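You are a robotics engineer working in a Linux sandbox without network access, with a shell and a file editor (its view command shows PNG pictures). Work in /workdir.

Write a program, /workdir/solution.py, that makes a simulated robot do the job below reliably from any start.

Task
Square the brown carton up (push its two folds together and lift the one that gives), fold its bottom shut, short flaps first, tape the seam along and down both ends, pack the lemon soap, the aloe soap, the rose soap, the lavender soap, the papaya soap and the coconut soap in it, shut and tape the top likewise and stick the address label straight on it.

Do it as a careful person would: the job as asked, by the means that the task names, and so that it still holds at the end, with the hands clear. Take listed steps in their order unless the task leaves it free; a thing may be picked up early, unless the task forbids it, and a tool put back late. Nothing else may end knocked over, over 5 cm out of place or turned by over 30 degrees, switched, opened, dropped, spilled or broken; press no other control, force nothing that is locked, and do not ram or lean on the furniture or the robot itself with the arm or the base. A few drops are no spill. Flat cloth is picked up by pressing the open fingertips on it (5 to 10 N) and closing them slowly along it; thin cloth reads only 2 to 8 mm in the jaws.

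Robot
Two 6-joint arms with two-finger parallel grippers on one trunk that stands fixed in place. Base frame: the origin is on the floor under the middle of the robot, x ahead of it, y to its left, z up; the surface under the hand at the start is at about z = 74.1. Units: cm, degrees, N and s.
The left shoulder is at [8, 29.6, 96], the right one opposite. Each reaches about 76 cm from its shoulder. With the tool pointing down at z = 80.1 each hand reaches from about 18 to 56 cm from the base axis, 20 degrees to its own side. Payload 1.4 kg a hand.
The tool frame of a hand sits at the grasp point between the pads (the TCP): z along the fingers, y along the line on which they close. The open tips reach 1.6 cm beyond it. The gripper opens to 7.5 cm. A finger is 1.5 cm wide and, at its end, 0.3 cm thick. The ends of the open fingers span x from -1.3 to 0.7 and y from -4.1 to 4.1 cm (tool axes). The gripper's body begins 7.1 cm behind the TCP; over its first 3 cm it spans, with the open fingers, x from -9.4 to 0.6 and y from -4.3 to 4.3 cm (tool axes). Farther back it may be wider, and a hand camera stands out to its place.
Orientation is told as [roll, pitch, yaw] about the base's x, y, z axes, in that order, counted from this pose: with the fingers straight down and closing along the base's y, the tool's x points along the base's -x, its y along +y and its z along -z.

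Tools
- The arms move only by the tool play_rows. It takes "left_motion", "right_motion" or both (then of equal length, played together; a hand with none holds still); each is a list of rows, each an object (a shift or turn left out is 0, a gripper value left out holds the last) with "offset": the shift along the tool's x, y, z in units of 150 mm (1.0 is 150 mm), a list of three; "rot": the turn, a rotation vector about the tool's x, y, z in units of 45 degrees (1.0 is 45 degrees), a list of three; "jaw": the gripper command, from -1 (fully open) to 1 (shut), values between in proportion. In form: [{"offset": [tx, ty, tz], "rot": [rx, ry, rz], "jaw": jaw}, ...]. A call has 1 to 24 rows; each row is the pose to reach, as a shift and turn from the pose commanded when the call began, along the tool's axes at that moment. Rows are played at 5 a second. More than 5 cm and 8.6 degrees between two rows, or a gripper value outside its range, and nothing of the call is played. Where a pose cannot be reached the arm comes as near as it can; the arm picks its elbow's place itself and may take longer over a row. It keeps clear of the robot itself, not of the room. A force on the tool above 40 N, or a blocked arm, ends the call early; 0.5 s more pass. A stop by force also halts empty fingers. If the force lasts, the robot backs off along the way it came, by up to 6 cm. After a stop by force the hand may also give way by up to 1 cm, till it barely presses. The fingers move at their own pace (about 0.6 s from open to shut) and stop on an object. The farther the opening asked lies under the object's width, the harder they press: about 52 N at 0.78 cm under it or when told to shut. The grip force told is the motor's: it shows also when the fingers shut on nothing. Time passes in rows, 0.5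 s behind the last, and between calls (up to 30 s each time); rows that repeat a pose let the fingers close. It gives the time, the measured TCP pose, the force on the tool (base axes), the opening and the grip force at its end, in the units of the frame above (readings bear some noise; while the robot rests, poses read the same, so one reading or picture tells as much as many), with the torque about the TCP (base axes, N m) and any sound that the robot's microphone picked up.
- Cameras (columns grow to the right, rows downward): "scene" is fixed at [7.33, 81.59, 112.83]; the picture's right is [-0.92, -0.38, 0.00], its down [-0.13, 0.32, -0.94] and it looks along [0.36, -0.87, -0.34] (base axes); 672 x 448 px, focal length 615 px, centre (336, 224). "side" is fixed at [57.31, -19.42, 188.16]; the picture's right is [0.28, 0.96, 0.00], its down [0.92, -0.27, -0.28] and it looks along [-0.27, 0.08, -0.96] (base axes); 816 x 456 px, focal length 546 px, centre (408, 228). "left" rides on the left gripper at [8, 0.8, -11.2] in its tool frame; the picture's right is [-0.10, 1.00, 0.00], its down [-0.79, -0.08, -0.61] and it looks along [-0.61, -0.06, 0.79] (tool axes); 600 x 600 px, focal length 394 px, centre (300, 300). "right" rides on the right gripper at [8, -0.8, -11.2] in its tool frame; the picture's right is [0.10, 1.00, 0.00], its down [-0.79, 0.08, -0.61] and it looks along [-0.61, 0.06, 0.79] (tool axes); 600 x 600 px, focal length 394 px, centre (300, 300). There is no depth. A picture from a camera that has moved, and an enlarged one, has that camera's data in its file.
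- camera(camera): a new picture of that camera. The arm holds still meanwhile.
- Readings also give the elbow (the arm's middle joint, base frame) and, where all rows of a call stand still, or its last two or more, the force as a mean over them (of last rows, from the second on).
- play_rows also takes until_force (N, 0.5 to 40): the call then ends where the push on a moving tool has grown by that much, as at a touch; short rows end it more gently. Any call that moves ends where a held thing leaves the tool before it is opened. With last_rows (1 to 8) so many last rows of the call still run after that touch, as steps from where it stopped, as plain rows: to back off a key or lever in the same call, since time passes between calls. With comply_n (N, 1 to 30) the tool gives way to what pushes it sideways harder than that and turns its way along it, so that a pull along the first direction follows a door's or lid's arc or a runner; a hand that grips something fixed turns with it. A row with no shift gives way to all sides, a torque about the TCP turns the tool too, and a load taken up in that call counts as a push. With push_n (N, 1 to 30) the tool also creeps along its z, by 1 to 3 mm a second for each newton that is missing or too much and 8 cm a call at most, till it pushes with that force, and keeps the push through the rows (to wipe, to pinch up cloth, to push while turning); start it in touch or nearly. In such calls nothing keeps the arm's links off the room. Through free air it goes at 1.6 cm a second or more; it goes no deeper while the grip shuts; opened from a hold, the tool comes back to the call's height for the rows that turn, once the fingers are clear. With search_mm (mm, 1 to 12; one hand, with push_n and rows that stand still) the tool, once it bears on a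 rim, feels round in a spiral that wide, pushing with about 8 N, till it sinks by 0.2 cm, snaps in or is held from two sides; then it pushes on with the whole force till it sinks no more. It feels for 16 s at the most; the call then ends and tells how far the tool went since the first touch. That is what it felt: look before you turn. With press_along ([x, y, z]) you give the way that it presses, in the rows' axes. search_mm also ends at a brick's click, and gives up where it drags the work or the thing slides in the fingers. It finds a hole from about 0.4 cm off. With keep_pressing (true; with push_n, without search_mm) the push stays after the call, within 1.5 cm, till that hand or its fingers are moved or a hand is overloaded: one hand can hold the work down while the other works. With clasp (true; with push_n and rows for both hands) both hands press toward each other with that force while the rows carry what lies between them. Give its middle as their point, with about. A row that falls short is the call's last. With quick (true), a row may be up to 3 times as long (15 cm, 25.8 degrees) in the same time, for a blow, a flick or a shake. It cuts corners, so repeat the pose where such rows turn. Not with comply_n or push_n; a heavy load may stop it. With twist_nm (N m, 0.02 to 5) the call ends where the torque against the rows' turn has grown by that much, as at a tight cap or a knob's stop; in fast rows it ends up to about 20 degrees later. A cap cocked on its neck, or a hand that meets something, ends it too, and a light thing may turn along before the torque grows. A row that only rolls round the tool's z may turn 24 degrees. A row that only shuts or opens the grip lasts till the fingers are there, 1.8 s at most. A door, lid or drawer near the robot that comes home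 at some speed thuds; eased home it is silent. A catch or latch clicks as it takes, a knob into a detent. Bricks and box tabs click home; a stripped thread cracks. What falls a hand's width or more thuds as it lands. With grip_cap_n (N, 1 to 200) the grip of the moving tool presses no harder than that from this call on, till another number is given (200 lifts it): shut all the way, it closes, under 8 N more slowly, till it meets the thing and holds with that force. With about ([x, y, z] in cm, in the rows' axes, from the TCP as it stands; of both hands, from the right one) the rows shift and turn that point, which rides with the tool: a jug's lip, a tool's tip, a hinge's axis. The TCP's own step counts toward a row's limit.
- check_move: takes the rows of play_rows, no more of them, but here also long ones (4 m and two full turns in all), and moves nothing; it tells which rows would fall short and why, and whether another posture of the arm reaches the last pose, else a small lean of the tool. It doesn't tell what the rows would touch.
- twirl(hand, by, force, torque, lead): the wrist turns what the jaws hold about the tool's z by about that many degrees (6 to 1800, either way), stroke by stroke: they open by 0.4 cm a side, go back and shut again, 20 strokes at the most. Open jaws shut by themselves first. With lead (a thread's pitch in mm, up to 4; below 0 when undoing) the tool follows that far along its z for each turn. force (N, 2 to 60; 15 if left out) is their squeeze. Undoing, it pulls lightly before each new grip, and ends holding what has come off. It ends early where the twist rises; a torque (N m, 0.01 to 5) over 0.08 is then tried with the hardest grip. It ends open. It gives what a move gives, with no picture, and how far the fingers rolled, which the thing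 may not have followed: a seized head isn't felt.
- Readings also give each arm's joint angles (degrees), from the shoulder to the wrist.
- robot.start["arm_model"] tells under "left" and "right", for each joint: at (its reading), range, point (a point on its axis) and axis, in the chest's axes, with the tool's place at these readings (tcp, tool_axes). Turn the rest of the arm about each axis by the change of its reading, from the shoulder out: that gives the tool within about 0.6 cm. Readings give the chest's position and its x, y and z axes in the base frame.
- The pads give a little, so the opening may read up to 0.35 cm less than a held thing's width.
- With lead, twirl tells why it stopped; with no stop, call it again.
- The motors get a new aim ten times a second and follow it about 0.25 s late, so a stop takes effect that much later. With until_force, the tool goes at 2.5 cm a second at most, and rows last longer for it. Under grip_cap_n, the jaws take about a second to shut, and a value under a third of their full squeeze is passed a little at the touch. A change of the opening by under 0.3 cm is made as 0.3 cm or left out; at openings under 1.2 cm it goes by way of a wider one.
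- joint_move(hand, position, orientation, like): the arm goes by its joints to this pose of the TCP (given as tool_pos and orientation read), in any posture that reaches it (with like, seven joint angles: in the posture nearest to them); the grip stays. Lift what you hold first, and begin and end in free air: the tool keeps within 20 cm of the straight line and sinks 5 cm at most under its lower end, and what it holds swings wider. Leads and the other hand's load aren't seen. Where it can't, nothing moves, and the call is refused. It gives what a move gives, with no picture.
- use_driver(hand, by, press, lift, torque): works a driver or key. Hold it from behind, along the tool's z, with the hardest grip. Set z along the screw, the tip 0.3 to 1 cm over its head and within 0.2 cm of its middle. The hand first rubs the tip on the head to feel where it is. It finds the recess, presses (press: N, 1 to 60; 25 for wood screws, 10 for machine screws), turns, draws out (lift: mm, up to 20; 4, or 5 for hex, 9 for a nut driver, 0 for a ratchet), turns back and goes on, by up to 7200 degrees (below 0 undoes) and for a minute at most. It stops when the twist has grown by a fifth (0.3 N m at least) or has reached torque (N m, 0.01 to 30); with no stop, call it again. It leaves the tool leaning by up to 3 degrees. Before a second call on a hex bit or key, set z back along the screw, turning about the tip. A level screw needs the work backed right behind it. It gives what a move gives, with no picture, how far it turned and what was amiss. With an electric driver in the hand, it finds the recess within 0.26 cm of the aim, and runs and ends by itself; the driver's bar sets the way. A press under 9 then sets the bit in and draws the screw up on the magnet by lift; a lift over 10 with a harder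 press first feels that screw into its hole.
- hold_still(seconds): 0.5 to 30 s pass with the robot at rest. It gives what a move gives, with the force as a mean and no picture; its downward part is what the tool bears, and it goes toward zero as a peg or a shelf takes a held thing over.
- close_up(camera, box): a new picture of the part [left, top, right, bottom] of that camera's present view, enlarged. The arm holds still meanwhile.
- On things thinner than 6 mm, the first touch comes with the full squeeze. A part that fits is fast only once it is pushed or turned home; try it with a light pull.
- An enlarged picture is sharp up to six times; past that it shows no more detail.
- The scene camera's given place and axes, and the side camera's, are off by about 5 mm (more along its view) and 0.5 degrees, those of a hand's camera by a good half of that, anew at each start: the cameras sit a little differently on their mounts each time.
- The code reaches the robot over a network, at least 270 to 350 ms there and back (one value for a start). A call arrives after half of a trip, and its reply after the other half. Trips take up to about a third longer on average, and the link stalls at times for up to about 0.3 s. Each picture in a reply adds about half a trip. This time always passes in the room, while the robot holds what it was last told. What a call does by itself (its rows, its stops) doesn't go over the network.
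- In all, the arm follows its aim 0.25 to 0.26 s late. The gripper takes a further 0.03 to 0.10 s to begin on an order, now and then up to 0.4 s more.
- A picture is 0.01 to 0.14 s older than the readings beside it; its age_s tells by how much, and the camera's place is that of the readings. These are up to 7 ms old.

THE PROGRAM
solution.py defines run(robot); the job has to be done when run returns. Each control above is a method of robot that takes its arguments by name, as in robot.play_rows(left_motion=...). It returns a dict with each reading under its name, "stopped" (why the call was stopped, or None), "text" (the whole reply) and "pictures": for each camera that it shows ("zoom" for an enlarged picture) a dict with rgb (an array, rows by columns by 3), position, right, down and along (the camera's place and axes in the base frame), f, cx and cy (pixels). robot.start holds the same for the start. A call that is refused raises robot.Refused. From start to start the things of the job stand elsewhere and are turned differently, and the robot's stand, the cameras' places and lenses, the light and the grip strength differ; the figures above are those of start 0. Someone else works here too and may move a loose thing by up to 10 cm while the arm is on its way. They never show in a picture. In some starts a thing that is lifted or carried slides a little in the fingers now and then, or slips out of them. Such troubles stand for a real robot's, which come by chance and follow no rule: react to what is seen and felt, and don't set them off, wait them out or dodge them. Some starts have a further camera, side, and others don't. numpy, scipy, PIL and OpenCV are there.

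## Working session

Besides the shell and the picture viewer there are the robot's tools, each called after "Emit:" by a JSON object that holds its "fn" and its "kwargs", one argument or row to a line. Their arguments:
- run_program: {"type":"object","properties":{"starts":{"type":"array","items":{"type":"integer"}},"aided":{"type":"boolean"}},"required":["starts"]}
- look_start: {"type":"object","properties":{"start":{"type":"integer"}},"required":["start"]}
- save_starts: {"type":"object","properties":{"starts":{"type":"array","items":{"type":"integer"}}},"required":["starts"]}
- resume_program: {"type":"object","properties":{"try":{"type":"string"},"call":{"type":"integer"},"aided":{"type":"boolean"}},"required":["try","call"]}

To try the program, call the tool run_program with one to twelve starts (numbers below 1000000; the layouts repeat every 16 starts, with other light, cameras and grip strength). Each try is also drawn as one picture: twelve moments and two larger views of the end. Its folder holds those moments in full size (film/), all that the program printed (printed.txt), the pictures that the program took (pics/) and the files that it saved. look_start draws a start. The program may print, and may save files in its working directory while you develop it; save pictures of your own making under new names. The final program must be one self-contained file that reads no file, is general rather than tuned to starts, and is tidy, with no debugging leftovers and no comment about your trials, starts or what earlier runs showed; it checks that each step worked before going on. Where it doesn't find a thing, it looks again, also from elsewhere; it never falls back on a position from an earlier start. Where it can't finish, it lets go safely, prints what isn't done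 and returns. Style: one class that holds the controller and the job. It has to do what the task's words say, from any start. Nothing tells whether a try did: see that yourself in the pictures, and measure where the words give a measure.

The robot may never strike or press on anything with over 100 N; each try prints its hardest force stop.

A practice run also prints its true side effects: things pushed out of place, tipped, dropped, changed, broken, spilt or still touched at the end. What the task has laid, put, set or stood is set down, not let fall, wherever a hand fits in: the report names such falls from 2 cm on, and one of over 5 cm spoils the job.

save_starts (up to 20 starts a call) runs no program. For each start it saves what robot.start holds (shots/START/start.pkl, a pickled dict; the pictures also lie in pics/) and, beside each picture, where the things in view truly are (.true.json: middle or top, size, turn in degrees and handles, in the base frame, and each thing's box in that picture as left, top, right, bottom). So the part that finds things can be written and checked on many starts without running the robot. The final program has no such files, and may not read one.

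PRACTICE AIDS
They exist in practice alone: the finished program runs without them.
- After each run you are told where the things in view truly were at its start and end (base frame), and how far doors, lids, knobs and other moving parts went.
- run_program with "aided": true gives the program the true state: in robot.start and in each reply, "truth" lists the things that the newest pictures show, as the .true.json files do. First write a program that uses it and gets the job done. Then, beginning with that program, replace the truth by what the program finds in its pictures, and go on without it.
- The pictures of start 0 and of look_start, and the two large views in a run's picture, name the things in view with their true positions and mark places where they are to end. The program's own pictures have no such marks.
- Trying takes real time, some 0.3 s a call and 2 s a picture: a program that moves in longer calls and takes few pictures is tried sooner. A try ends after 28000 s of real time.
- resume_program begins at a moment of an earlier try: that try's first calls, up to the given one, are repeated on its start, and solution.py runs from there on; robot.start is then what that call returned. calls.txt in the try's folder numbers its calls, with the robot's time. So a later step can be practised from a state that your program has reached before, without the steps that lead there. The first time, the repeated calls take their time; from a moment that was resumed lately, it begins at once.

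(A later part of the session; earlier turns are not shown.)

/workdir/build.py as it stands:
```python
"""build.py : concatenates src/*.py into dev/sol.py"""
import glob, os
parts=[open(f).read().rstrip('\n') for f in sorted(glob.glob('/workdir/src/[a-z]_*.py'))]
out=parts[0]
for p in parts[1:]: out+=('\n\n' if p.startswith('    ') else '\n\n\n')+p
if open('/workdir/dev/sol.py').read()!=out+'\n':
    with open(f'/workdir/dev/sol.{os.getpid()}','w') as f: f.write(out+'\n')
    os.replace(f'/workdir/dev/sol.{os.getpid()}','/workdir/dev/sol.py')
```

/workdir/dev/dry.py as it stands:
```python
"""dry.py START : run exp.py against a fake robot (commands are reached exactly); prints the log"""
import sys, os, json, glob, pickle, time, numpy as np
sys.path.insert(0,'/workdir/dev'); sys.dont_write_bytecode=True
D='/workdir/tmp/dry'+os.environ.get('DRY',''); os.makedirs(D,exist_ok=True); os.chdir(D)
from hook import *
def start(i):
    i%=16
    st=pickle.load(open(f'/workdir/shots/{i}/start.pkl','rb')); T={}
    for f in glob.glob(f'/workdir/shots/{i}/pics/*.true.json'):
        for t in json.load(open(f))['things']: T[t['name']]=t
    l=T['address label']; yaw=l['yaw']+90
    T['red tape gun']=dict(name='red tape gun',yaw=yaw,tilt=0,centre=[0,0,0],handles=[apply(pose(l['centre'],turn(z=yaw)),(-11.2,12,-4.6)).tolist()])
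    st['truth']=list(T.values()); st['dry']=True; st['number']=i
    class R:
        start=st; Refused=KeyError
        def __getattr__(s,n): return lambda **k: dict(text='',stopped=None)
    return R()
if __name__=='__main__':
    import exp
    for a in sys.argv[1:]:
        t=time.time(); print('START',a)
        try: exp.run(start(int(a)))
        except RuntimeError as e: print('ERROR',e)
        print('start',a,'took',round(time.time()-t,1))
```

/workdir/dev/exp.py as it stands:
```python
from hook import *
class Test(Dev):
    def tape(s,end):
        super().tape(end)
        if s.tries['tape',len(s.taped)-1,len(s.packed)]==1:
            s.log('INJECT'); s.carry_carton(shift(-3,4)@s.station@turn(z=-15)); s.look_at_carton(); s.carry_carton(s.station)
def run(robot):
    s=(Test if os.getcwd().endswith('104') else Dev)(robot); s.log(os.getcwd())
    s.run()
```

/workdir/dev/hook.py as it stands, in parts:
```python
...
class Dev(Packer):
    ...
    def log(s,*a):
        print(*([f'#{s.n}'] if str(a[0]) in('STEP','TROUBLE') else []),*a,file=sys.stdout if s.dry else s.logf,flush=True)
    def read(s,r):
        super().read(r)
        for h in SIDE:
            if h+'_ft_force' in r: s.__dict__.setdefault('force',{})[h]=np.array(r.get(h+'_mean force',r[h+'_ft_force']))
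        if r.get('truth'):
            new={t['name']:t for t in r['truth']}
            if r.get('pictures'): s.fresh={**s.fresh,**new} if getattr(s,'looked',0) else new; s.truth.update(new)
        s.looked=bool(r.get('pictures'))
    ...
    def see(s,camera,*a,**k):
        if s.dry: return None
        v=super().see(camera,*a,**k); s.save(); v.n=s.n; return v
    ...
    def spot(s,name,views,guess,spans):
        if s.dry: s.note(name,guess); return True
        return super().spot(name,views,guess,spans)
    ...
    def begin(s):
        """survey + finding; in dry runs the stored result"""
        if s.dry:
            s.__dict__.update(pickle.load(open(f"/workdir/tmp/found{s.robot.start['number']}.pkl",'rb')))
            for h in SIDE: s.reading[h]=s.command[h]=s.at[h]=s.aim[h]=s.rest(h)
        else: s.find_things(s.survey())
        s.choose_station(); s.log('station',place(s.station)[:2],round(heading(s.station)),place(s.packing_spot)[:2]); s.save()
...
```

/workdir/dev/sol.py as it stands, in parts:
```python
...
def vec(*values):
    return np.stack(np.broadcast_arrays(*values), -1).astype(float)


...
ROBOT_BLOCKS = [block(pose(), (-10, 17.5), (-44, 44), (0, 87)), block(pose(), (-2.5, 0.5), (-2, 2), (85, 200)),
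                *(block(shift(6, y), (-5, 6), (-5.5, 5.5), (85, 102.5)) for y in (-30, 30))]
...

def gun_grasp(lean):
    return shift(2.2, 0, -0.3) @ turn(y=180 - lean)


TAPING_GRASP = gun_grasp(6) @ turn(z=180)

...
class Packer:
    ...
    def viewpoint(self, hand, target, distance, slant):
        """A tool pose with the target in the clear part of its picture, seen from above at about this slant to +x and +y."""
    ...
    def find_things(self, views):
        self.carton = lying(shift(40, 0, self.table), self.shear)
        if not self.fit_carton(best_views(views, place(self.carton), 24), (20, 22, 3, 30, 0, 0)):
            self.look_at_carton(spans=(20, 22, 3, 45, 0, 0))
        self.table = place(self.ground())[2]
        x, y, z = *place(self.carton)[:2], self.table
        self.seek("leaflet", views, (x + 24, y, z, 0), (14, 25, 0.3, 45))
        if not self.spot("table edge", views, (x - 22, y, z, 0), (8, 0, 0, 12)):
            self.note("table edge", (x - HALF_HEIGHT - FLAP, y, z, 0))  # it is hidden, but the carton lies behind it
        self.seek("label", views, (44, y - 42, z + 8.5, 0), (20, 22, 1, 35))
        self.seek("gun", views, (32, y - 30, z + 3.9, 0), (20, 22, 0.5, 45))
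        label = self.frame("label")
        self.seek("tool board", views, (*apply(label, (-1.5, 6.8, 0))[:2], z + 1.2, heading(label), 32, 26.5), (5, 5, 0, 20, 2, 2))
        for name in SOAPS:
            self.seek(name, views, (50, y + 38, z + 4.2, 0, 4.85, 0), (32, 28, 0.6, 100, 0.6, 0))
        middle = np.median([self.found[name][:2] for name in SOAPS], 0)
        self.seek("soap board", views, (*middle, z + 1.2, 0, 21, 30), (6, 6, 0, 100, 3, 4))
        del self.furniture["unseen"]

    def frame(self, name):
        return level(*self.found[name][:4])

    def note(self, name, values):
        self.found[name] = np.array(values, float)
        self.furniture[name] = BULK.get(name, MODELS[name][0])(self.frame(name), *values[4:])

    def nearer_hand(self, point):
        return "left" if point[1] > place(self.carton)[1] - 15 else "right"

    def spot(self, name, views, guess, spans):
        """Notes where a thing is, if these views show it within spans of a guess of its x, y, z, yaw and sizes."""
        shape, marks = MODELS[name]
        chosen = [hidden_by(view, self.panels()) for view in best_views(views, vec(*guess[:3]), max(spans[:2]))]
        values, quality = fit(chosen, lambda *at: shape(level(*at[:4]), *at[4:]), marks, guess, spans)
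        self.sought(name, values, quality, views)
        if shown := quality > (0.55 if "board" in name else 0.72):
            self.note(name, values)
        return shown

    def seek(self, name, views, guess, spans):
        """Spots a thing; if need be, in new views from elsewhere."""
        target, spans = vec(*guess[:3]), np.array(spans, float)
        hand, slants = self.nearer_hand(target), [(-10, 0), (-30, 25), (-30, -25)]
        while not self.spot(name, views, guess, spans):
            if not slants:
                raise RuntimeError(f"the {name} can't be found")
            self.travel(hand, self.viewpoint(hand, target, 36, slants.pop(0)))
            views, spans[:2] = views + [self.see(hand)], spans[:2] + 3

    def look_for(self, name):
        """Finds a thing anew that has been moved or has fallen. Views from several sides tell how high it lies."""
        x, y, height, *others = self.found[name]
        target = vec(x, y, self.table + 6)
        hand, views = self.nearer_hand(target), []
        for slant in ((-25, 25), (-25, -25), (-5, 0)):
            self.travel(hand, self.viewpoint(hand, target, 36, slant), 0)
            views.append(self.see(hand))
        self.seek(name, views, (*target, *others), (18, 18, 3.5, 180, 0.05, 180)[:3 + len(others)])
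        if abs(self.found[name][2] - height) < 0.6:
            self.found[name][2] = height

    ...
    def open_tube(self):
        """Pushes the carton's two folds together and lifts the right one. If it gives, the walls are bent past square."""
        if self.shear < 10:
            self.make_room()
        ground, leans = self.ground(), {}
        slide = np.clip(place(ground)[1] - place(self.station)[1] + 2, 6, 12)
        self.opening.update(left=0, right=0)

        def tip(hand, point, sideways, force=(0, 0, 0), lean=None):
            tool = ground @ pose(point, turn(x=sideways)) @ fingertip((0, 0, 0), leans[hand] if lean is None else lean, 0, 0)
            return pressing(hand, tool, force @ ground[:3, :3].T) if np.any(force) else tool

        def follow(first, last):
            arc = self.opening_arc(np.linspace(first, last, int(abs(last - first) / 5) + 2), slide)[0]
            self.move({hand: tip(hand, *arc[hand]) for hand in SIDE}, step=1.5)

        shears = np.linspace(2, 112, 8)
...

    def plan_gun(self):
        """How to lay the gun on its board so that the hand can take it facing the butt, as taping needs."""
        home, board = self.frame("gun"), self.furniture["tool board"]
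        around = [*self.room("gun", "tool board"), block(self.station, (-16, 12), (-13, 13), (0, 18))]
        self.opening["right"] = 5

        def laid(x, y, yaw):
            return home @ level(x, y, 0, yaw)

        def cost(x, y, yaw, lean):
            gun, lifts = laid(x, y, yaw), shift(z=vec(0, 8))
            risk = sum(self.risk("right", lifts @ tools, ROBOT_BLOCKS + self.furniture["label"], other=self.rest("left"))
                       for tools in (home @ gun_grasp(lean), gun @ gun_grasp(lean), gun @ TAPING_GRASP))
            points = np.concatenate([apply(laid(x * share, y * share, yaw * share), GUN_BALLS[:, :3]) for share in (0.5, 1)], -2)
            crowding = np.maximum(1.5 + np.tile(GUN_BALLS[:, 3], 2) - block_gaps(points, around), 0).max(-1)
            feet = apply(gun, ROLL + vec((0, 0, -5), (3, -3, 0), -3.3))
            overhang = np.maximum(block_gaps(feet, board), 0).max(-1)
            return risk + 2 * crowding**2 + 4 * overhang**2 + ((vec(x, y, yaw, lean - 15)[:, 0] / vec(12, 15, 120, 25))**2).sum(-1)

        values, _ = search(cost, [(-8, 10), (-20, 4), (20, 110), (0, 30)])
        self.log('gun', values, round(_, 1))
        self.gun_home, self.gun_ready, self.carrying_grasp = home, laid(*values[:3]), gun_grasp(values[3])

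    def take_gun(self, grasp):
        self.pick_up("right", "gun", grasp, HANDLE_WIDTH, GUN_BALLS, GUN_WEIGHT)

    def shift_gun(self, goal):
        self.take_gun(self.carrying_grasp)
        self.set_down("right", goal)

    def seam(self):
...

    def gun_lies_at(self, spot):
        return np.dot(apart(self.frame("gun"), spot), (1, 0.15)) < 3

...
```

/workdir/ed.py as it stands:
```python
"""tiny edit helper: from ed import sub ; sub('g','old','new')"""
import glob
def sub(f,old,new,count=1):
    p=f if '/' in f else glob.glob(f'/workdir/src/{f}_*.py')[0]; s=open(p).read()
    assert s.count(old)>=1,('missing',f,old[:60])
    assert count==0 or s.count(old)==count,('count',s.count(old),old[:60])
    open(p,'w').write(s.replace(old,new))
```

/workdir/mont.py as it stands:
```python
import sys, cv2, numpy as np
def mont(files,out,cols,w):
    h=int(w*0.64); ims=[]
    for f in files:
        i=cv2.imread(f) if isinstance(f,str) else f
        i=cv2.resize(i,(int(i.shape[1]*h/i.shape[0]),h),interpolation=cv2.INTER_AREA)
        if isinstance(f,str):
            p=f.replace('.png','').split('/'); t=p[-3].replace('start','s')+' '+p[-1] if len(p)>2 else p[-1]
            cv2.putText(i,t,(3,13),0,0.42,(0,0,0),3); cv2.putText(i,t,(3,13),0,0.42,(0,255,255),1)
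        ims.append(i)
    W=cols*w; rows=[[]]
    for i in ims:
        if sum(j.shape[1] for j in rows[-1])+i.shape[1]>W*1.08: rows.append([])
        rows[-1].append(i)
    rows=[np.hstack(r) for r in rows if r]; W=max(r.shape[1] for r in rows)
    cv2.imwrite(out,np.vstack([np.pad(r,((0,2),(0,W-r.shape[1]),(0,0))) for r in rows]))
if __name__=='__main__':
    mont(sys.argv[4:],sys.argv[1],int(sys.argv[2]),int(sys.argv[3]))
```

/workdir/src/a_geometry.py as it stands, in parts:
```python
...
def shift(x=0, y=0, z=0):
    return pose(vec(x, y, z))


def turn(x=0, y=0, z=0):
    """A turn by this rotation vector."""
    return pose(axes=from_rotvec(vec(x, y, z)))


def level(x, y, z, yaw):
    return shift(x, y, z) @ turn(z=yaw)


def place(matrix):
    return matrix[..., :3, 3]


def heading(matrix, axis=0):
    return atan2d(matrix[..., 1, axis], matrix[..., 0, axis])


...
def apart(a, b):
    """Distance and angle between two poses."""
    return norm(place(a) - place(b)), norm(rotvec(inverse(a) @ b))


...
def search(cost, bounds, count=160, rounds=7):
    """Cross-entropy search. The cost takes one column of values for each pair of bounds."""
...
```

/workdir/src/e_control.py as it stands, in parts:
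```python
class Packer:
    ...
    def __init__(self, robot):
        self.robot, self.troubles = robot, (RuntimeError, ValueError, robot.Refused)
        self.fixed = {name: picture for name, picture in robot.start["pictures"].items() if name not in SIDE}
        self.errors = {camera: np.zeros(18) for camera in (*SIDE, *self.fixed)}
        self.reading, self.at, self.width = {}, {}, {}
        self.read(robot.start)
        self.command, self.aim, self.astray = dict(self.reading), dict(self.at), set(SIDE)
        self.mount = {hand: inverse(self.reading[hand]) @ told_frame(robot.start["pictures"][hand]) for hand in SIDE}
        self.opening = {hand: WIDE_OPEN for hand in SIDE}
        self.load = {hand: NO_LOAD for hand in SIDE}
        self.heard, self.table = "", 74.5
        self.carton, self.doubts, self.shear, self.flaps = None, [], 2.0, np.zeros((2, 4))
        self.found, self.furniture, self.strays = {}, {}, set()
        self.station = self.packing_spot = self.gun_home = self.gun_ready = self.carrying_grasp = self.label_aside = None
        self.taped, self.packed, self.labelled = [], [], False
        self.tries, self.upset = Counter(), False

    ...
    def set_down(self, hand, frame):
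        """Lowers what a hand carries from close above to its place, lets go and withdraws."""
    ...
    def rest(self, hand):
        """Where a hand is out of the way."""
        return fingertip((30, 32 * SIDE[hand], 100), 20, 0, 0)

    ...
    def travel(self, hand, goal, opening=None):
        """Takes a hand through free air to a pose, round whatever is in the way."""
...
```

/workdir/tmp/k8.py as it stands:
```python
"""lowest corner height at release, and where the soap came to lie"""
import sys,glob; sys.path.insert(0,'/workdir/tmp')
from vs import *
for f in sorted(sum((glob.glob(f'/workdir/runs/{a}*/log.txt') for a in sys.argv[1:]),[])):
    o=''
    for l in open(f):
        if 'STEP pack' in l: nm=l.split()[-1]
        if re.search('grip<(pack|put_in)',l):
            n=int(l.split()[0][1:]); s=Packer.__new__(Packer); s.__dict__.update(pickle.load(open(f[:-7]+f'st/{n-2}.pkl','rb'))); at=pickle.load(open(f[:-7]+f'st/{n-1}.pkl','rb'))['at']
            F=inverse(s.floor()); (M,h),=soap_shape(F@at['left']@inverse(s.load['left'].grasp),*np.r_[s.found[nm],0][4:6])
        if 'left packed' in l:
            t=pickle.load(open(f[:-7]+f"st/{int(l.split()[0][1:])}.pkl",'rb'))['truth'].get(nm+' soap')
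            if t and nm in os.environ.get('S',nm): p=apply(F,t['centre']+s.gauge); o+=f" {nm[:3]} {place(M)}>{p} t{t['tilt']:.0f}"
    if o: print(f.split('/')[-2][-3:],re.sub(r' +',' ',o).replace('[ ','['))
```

```bash
cd /workdir && sed -n '296,303p' runs/092_start110/log.txt | cut -c1-190; grep -n "^gun" runs/092_start*/log.txt; sed -n '336,500p' runs/092_start110/log.txt | grep "SEEK\|margin\|TROUBLE" | cut -c1-150 | head -24; cat tmp/vs.py | head -30; ls runs/092_start110/pics | tail -3
```

```text
#356 t766 set_down<shift_gun |R [23.9 -47.4 85.4] e[-0.3 0.2 -0.5] F[-1 1 0] w5.5  
#357 SEEK gun [ 23.2 -50.   78.7  55.2] q0.86 err[ 0.1 -0.2 -0.1] -0.8
#359 t776 travel<look_at_carton |R [30.6 -27.9 103. ] e[0.1 -0.2 -0.2] F[0 -1 0] w5.5  
#360 t777 travel<look_at_carton |L [34.5 12.8 102.9] e[-0.1 0. -0.7] F[-1 -2 -1] w0.0  
#364 FIT q0.80 C[39.9 -9.1 87.8] u135 z[  0.    0.  -57.3] sh89 bot[52 99 50 94] top[0 0 0 0] err[-0.  0.  0.] 0.3 sh1 f[ 1.  3. -1.  2.]
#364 STEP tape 0
#365 t783 travel<pick_up |R [24.5 -47.8 86. ] e[0.1 0.4 0.1] F[-1 1 -1] w5.5  
#366 SEEK gun [ 23.2 -49.8  78.7  56.9] q1.00 err[ 0.1  0.  -0.1] 0.9
runs/092_start105/log.txt:46:gun [-1.6 -4.4 33.1 14.6] 0.2
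runs/092_start106/log.txt:46:gun [-2.6 -6.2 39.6 12.2] 0.4
runs/092_start107/log.txt:46:gun [-0.6 -2.4 24.1 14.7] 0.1
runs/092_start108/log.txt:46:gun [ -5.  -17.7  72.    6.6] 2.4
runs/092_start109/log.txt:46:gun [ -3.8 -17.4  57.1  25.6] 6.5
runs/092_start110/log.txt:46:gun [ -8.  -17.7  61.   13.7] 4.5
runs/092_start111/log.txt:46:gun [-3.3 -6.2 32.2 15.2] 0.3
#407 SEEK gun [ 25.3 -58.8  78.9  66.8] q0.96 err[-0.3 -0.2  0.2] -0.2
  !! margin right -1.9 [ -52.5   20.5  107.4   58.8   78.1 -119.9]
#418 SEEK gun [ 25.7 -58.8  78.6  65.4] q0.90 err[ 0.1 -0.1 -0.1] -1.6
  !! margin right -1.5 [ -52.4   21.7  108.6   56.4   78.1 -119.5]
  !! margin right -4.5 [ -51.8   26.   112.1   48.6   78.1 -122.5]
  !! margin right -9.1 [ -51.8   26.2  111.8   49.    78.3 -127.1]
  !! margin right -7.7 [ -51.8   27.3  112.4   47.2   78.3 -125.7]
  !! margin right -10.9 [ -51.9   28.4  113.5   45.1   78.  -128.9]
#422 TROUBLE the right arm can't reach that far
#433 SEEK gun [ 26.1 -58.3  78.   66.7] q0.96 err[ 0.5  0.3 -0.7] -0.3
  !! margin right -0.4 [ -51.    20.5  107.4   58.5   77.9 -118.4]
#444 SEEK gun [ 25.7 -58.8  78.6  65.8] q0.90 err[ 0.1 -0.1 -0.1] -1.2
  !! margin right -0.4 [ -51.9   25.7  111.5   49.2   77.9 -118.4]
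  !! margin right -5.3 [ -52.2   26.5  111.8   48.9   78.2 -123.3]
  !! margin right -10.2 [ -52.3   26.5  111.7   49.    78.1 -128.2]
#446 TROUBLE the right arm can't reach that far
#456 SEEK gun [ 25.5 -58.7  78.8  67.1] q0.98 err[-0.1 -0.1  0.1] 0.1
  !! margin right -1.9 [ -52.1   20.5  107.4   58.8   78.1 -119.9]
#466 SEEK gun [ 25.7 -58.8  78.6  65.6] q0.90 err[ 0.1 -0.1 -0.1] -1.4
  !! margin right -1.5 [ -52.1   21.6  108.7   56.4   78.1 -119.5]
  !! margin right -4.8 [ -51.9   26.3  112.1   48.7   78.1 -122.8]
  !! margin right -9.5 [ -51.9   26.1  111.9   48.8   78.2 -127.5]
  !! margin right -8.1 [ -51.9   27.2  112.6   47.    78.1 -126.1]
  !! margin right -11.4 [ -52.    28.5  113.8   45.    78.  -129.4]
"""vs.py RUN:N[:view] ... overlay of stored seeks"""
import sys; sys.path.insert(0,'/workdir/dev')
from hook import *
def unpack(vs): return [SimpleNamespace(**{**v.__dict__,'rgb':cv2.imdecode(v.rgb,1),'free':(lambda f:np.where(f>=255,999,f))(cv2.imdecode(v.free,0).astype('f'))}) for v in vs]
if __name__=='__main__':
  out=[]
  for a in sys.argv[1:]:
    run,n,*k=a.split(':'); d=pickle.load(open(f'/workdir/runs/{run}/st/seek{n}.pkl','rb')); v=unpack(d['views'])[int(k[0]) if k else -1]
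    shape,marks=MODELS[d['name']]; B=shape(level(*d['values'][:4]),*d['values'][4:]); seen,borne=agreement([v],B,marks,.3)
    im=(v.rgb[:,:,::-1]*np.where(v.free>5,1,.5)[...,None]).astype(np.uint8).copy()
    for m,s_,b in zip(marks,seen,borne):
        p=project(v,apply(B[m[0]][0],m[1]*B[m[0]][1]))
        if s_>0: cv2.circle(im,tuple(p.astype(int).tolist()),3,(0,255,0) if b/s_>.5 else (255,0,255),-1)
    out.append(cv2.resize(im[:480],(500,400)))
  cv2.imwrite('/workdir/tmp/m.png',np.vstack([np.hstack(out[i:i+2]) for i in range(0,len(out),2)]))
616_zoom.png
617_zoom.json
617_zoom.png
```

```bash
cd /workdir && python3 tmp/vs.py 092_start110:383 092_start110:394; ls runs/092_start104/pics | tail -5
```

```text
078_left.png
082_left.json
082_left.png
086_left.json
086_left.png
```

```bash
cd /workdir && cp tmp/m.png tmp/m1.png; python3 mont.py tmp/m2.png 3 333 runs/092_start104/pics/078_left.png runs/092_start104/pics/082_left.png runs/092_start104/pics/086_left.png; python3 -c "
import cv2,numpy as np
a=cv2.imread('tmp/m1.png');b=cv2.imread('tmp/m2.png');b=cv2.resize(b,(1000,b.shape[0]*1000//b.shape[1]));cv2.imwrite('tmp/m.png',np.vstack([a,b]))"
```

```text
(no output)
```

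View /workdir/tmp/m.png

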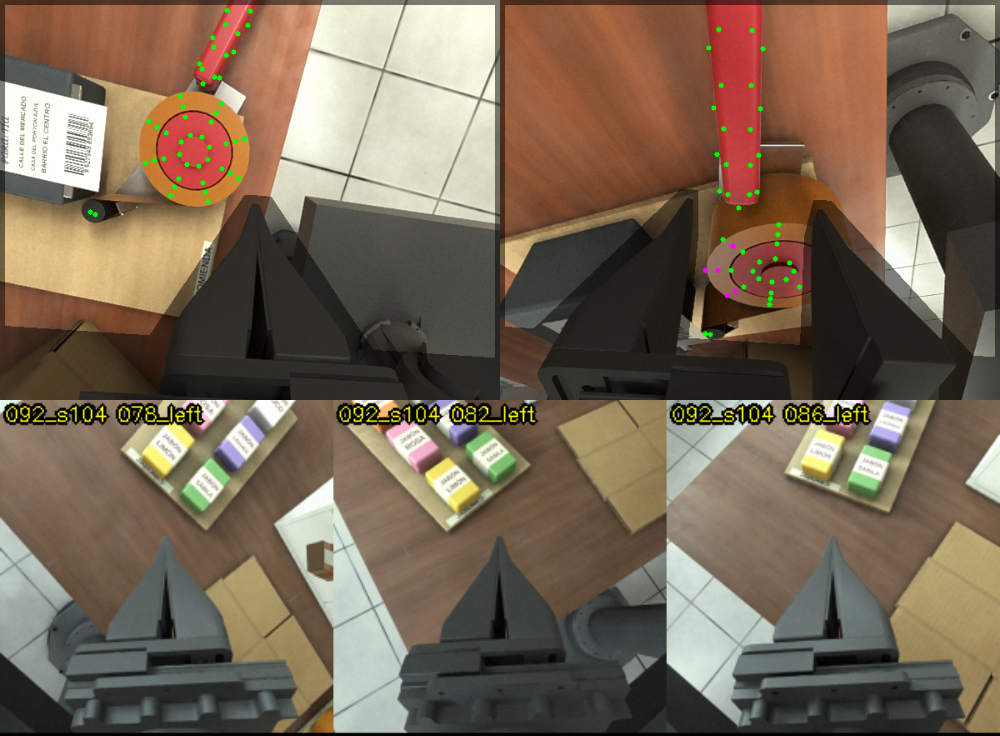

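```bash
cd /workdir && cat > tmp/e1.py <<'EOF'
import sys,re,glob; sys.path.insert(0,'/workdir')
from ed import sub
sub('f','''        """Notes where a thing is, if these views show it within spans of a guess of its x, y, z, yaw and sizes."""''',
'''        """Notes where a thing is, if these views show it within spans of a guess of its x, y, z, yaw and sizes.

        Gives whether they do, and the likeliest values.
        """''')
sub('f','''        return shown

''','''        return shown, values

''')
sub('f','''(8, 0, 0, 12)):''','''(8, 0, 0, 12))[0]:''')
sub('f','''        """Spots a thing; if need be, in new views from elsewhere."""
        target, spans = vec(*guess[:3]), np.array(spans, float)
        hand, slants = self.nearer_hand(target), [(-10, 0), (-30, 25), (-30, -25)]
        while not self.spot(name, views, guess, spans):
            if not slants:
                raise RuntimeError(f"the {name} can't be found")
            self.travel(hand, self.viewpoint(hand, target, 36, slants.pop(0)))
            views, spans[:2] = views + [self.see(hand)], spans[:2] + 3
''','''        """Spots a thing; if need be, in a close view of its likeliest place, or in new views from elsewhere."""
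        spans = np.array(spans, float)
        for slant in ((-10, 0), (-30, 25), (-30, -25), (-40, 0)):
            shown, likeliest = self.spot(name, views, guess, spans)
            if shown or self.spot(name, [self.go_and_see(likeliest[:3], 28, slant)], likeliest, spans / 4)[0]:
                return
            views, spans[:2] = [*views, self.go_and_see(vec(*guess[:3]), 36, slant)], spans[:2] + 3
        raise RuntimeError(f"the {name} can't be found")
''')
sub('f','''    def nearer_hand(self, point):
        return "left" if point[1] > place(self.carton)[1] - 15 else "right"
''','''    def go_and_see(self, target, distance, slant):
        hand = "left" if target[1] > place(self.carton)[1] - 15 else "right"
        self.travel(hand, self.viewpoint(hand, target, distance, slant))
        return self.see(hand)
''')
sub('f','''        hand, views = self.nearer_hand(target), []
        for slant in ((-25, 25), (-25, -25), (-5, 0)):
            self.travel(hand, self.viewpoint(hand, target, 36, slant), 0)
            views.append(self.see(hand))
''','''        self.opening.update(left=0, right=0)
        views = [self.go_and_see(target, 36, slant) for slant in ((-25, 25), (-25, -25), (-5, 0))]
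''')
sub('c','''def gun_grasp(lean):
    return shift(2.2, 0, -0.3) @ turn(y=180 - lean)


TAPING_GRASP = gun_grasp(6) @ turn(z=180)''','''def gun_grasp(lean, flip=-1):
    return shift(2.2, 0, -0.3) @ turn(y=180 - lean) @ turn(z=180 * (flip > 0))


TAPING_GRASP = gun_grasp(6, 1)''')
sub('i','''        self.gun_home, self.gun_ready, self.carrying_grasp = home, laid(*values[:3]), gun_grasp(values[3])
''','''        self.gun_home, self.gun_ready = home, laid(*values[:3])
''')
sub('i','''            gun, lifts = laid(x, y, yaw), shift(z=vec(0, 8))
            risk = sum(self.risk("right", lifts @ tools, ROBOT_BLOCKS + self.furniture["label"], other=self.rest("left"))
                       for tools in (home @ gun_grasp(lean), gun @ gun_grasp(lean), gun @ TAPING_GRASP))
''','''            gun = laid(x, y, yaw)
            risk = self.gun_risk(home @ gun_grasp(lean), gun @ gun_grasp(lean), gun @ TAPING_GRASP)
''')
sub('i','''        self.opening["right"] = 5

        def laid''','''
        def laid''')
sub('i','''    def plan_gun(self):''','''    def gun_risk(self, *tools):
        """The risk of coming down on the lying gun, or leaving it, at these poses."""
        self.opening["right"], blocks = 5, ROBOT_BLOCKS + self.furniture["label"]
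        return sum(self.risk("right", shift(z=vec(0, 8)) @ tool, blocks, other=self.rest("left")) for tool in tools)

    def plan_gun(self):''')
sub('i','''        self.take_gun(self.carrying_grasp)
        self.set_down("right", goal)
''','''        """Lays the gun at a goal; or ready for taping, which suits either grasp, if none fits both where it lies and there."""
        for spot in (goal, self.gun_ready):
            values, risk = search(lambda lean, flip: ((lean[:, 0] - 15) / 25)**2 + self.gun_risk(
                self.frame("gun") @ gun_grasp(lean, flip), spot @ gun_grasp(lean, flip)), [(-10, 35), (-1, 1)], 60, 4)
            self.log('gun grasp', values, round(risk, 1))
            if risk < 50:
                break
        fallen = not any(self.gun_lies_at(usual, 12) for usual in (self.gun_home, self.gun_ready))
        self.take_gun(gun_grasp(*values))
        (self.carry_to if fallen else self.set_down)("right", spot)
''')
sub('m','''    def gun_lies_at(self, spot):
        return np.dot(apart(self.frame("gun"), spot), (1, 0.15)) < 3''','''    def gun_lies_at(self, spot, within=3):
        return np.dot(apart(self.frame("gun"), spot), (1, 0.15)) < within''')
sub('e',' = self.carrying_grasp','')
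t=open('/workdir/dev/hook.py').read()
t=t.replace("s.note(name,guess); return True","s.note(name,guess); return True,guess")
open('/workdir/dev/hook.py','w').write(t)
EOF
python3 tmp/e1.py; grep -n -A32 "STEP pack lavender" runs/092_start111/log.txt | tail -22 | cut -c1-160; S="rose lavender" python3 tmp/k8.py 092 | cut -c1-150
```

```text
541-#631 t1291 take_soap<pack |L [48.4 33.8 85.5] e[-0.4 -0. -0.9] F[0 0 -1] w5.1  
542-#632 t1295 travel<put_in |L [38.9 4.9 99.9] e[0.4 -0.2 -0.3] F[1 0 -1] w5.1  
543-#635 FIT q0.78 C[39.2  4.5 80.6] u142 z[ 0.  -0.  57.3] sh89 bot[90 90 90 90] top[-2 -1 2 -2] err[-0.1 -0.1  0.2] 0.4 sh1 f[]
544-#636 t1299 steer<put_in |L [38.9 4.9 99.9] e[0.4 -0.2 -0.3] F[1 -1 0] w5.1  
545-#637 t1300 settle<steer |L [38.5 5.3 100.2] e[0.3 -0.1 -0.3] F[2 -2 0] w5.1  
546-#638 t1303 steer<put_in |L [37.4 6.2 87.3] e[0. 0.1 0.2] F[-1 2 -2] w5.1  
547-#639 t1304 settle<steer |L [37.5 6. 86.9] e[-0. 0.1 0.2] F[-2 2 -1] w5.1  
548-#642 FIT q0.84 C[39.2  4.6 80.6] u143 z[ 0.  -0.  57.3] sh89 bot[90 90 90 90] top[-2 -1 2 -2] err[-0.1 -0.   0.1] 0.9 sh1 f[]
549-#643 t1309 steer<put_in |L [33.5 5.6 85.4] e[0.5 -0.1 0.5] F[-1 0 0] w5.1  
550-#644 t1310 settle<steer |L [32.9 5.7 84.9] e[0.5 -0.1 0.5] F[0 0 -1] w5.1  
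551-#645 t1311 steer<put_in |L [32.9 5.8 81.8] e[0.3 -0. 0.6] F[0 0 -1] w5.1  
552-#646 t1313 put_in<pack |L [33.7 5.3 81.4] e[-0.7 0.7 0.5] F[-1 0 1] w5.1  
553-#649 FIT q0.78 C[39.4  4.4 80.6] u142 z[ 0.  -0.  57.3] sh89 bot[90 90 90 90] top[-2 -1 2 -2] err[ 0.1 -0.2  0.1] 0.5 sh1 f[]
554-#650 t1317 grip<put_in |L [33.7 5.3 81.3] e[-0.7 0.6 0.5] F[1 0 3] w6.0  
555-#651 t1321 put_in<pack |L [38.7 4.9 100. ] e[0.1 -0.2 -0.2] F[1 -1 1] w6.0  
556-#652 shot left packed: C[39.5  4.3 80.4] u142 z[ 0.   0.  57.3] sh88 bot[? ? ? ?] top[-0 0 1 -2] 
557-#653 t1326 travel<look_at_carton |R [33. -17.1 101.2] e[0. 0.1 0.2] F[0 0 1] w0.0  
558-#655 t1333 travel<look_at_carton |L [30.5 24.3 100.7] e[0.1 -0. -0.3] F[0 0 0] w6.0  
559-#659 FIT q0.83 C[39.3  4.5 80.6] u142 z[ 0.  -0.  57.3] sh89 bot[90 90 90 90] top[-2 -1 2 -2] err[ 0.1 -0.1  0.2] 0.4 sh1 f[-2. -1.  1. -1.]
560-#659 STEP pack papaya
561-#660 t1342 travel<pack |R [29.2 -31.9 100.9] e[0.1 0.1 -0.5] F[1 -1 1] w0.0  
562-carry papaya [-1.9  1.3  1.8 -0.1 -2.5 -9.9] 2.4
105  ros [2.1 -3.3 2.9]>[2.3 -3.6 1.4] t5 lav [2.3 3.1 3. ]>[2.4 2.8 1.4] t5
106  ros [0.6 -2.9 2.5]>[0.9 -3.1 1.4] t4 lav [-0. 3. 3.2]>[0.3 2.7 1.4] t3
107  ros [0.2 -3.3 2.9]>[0.5 -3.1 1.2] t3 lav [0. 2.8 3.1]>[0.4 2.9 1.2] t3
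108  ros [1.8 -3.2 3.1]>[2.1 -3.4 1.4] t4 lav [2.2 3. 3.3]>[2.7 2.7 1.4] t5
109  ros [0.1 -3. 2.7]>[0.5 -3.2 1.4] t3 lav [2. 3. 3.4]>[2.3 3.2 1.5] t5
111  ros [2. -3.3 3. ]>[2.2 -3.4 1.4] t4 lav [2.1 3.1 3.4]>[2.6 3. 1.4] t5
```

```bash
cd /workdir && cat > tmp/e1.py <<'EOF'
import sys,re,glob; sys.path.insert(0,'/workdir')
from ed import sub
sub('k','- 0.7 * Z, turn','- 1.3 * Z, turn')
sub('m','''    def gun_lies_at(self, spot, within=3):
        return np.dot(apart(self.frame("gun"), spot), (1, 0.15)) < within''','''    def gun_lies_at(self, spot):
        return np.dot(apart(self.frame("gun"), spot), (1, 0.15)) < 3''')
sub('i','''        fallen = not any(self.gun_lies_at(usual, 12) for usual in (self.gun_home, self.gun_ready))
        self.take_gun(gun_grasp(*values))
        (self.carry_to if fallen else self.set_down)("right", spot)
''','''        bring = self.set_down if self.gun_lies_at(self.gun_home) or self.gun_lies_at(self.gun_ready) else self.carry_to
        self.take_gun(gun_grasp(*values))
        bring("right", spot)
''')
EOF
python3 tmp/e1.py; cat > tmp/g9.py <<'EOF'
import sys; sys.path.insert(0,'/workdir/dev')
import os; os.chdir('/workdir/tmp')
from hook import *
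from dry import start
for i in range(16):
    s=Dev(start(i)); L=[]; s.log=lambda *a:L.append(' '.join(map(str,a))); s.begin(); s.plan_gun()
    s.shift_gun(s.gun_ready); s.shift_gun(s.gun_home)
    g=s.gun_ready@level(-7,-6,0,12); s.note('gun',(*place(g),heading(g)))
    try: s.shift_gun(s.gun_home)
    except Exception as e: L.append('gun EXC '+str(e))
    print(i,' | '.join(l.replace('gun ','') for l in L if l.startswith(('gun','  !!')))[:230])
EOF
python3 tmp/g9.py
```

```text
0 [-0.7 -2.5 23.5 14.5] 0.1 | grasp [15.  -0.3] 0.0 | grasp [15. -1.] 0.0 | grasp [19.2 -0.2] 0.0
1 [-1.5 -4.3 35.8 17. ] 0.2 | grasp [15. -1.] 0.0 | grasp [15.  -0.4] 0.0 | grasp [30.9 -0.7] 0.5
2 [ -8.  -17.   58.2  16.5] 4.3 | grasp [15.  -0.8] 0.0 | grasp [15.  -0.4] 0.0 | grasp [-10.  -0.] 5.1
3 [ -3.2 -17.2  58.   27.5] 5.0 | grasp [23.2 -0.7] 0.1 | grasp [23.2 -0.5] 0.1 | grasp [14.3 -0.6] 0.0
4 [-6.9 -8.  29.3  8.5] 0.8 | grasp [ 8.2 -0.4] 0.1 | grasp [ 8.2 -0.1] 0.1 | grasp [ 8.2 -0. ] 0.1
5 [-0.4 -2.1 20.  15.2] 0.0 | grasp [15.  -0.7] 0.0 | grasp [15.  -0.4] 0.0 | grasp [19.4 -0.1] 0.0
6 [-0.9 -2.8 26.7 14.8] 0.1 | grasp [15.  -0.7] 0.0 | grasp [15.  -0.6] 0.0 | grasp [22.6 -1. ] 0.1
7 [-1.  -4.  34.3 14.3] 0.2 | grasp [15.  -0.3] 0.0 | grasp [15. -1.] 0.0 | grasp [32.2 -1. ] 0.6
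8 [ -4.6 -12.2  41.   22.5] 4.0 | grasp [22.9 -0.5] 0.1 | grasp [22.9 -0.5] 0.1 | grasp [15. -1.] 0.0
9 [-1.6 -4.3 32.4 15.6] 0.2 | grasp [15.  -0.2] 0.0 | grasp [15.  -0.2] 0.0 | grasp [22.  -0.8] 0.1
10 [-2.9 -6.4 41.  10.2] 0.4 | grasp [10.3 -0.7] 0.0 | grasp [10.3 -0.9] 0.0 | grasp [12.1 -1. ] 1.3
11 [-1.1 -2.3 24.3 16.1] 0.1 | grasp [16.5 -0.3] 0.0 | grasp [16.5 -0.5] 0.0 | grasp [20.4 -0.6] 0.1
12 [ -4.9 -17.6  72.4   6.6] 2.5 | grasp [ 7.1 -0.5] 0.1 | grasp [ 7.1 -0.7] 0.1 | grasp [-10.   -0.4] 125.8 | grasp [15.   0.4] 0.0
13 [ -3.9 -17.5  59.6  24.5] 6.3 | grasp [21.1 -0.9] 0.1 | grasp [21.2 -0.7] 0.1 | grasp [ 0.5 -0.6] 4.3
14 [ -8.  -17.8  61.6  14.2] 4.5 | grasp [15.  -0.9] 0.0 | grasp [15.  -0.3] 0.0 | grasp [-10.   -0.7] 3.5
15 [-3.5 -6.  31.  15.5] 0.3 | grasp [15.6 -0.6] 0.0 | grasp [15.5 -1. ] 0.0 | grasp [15.  -0.9] 0.0
```

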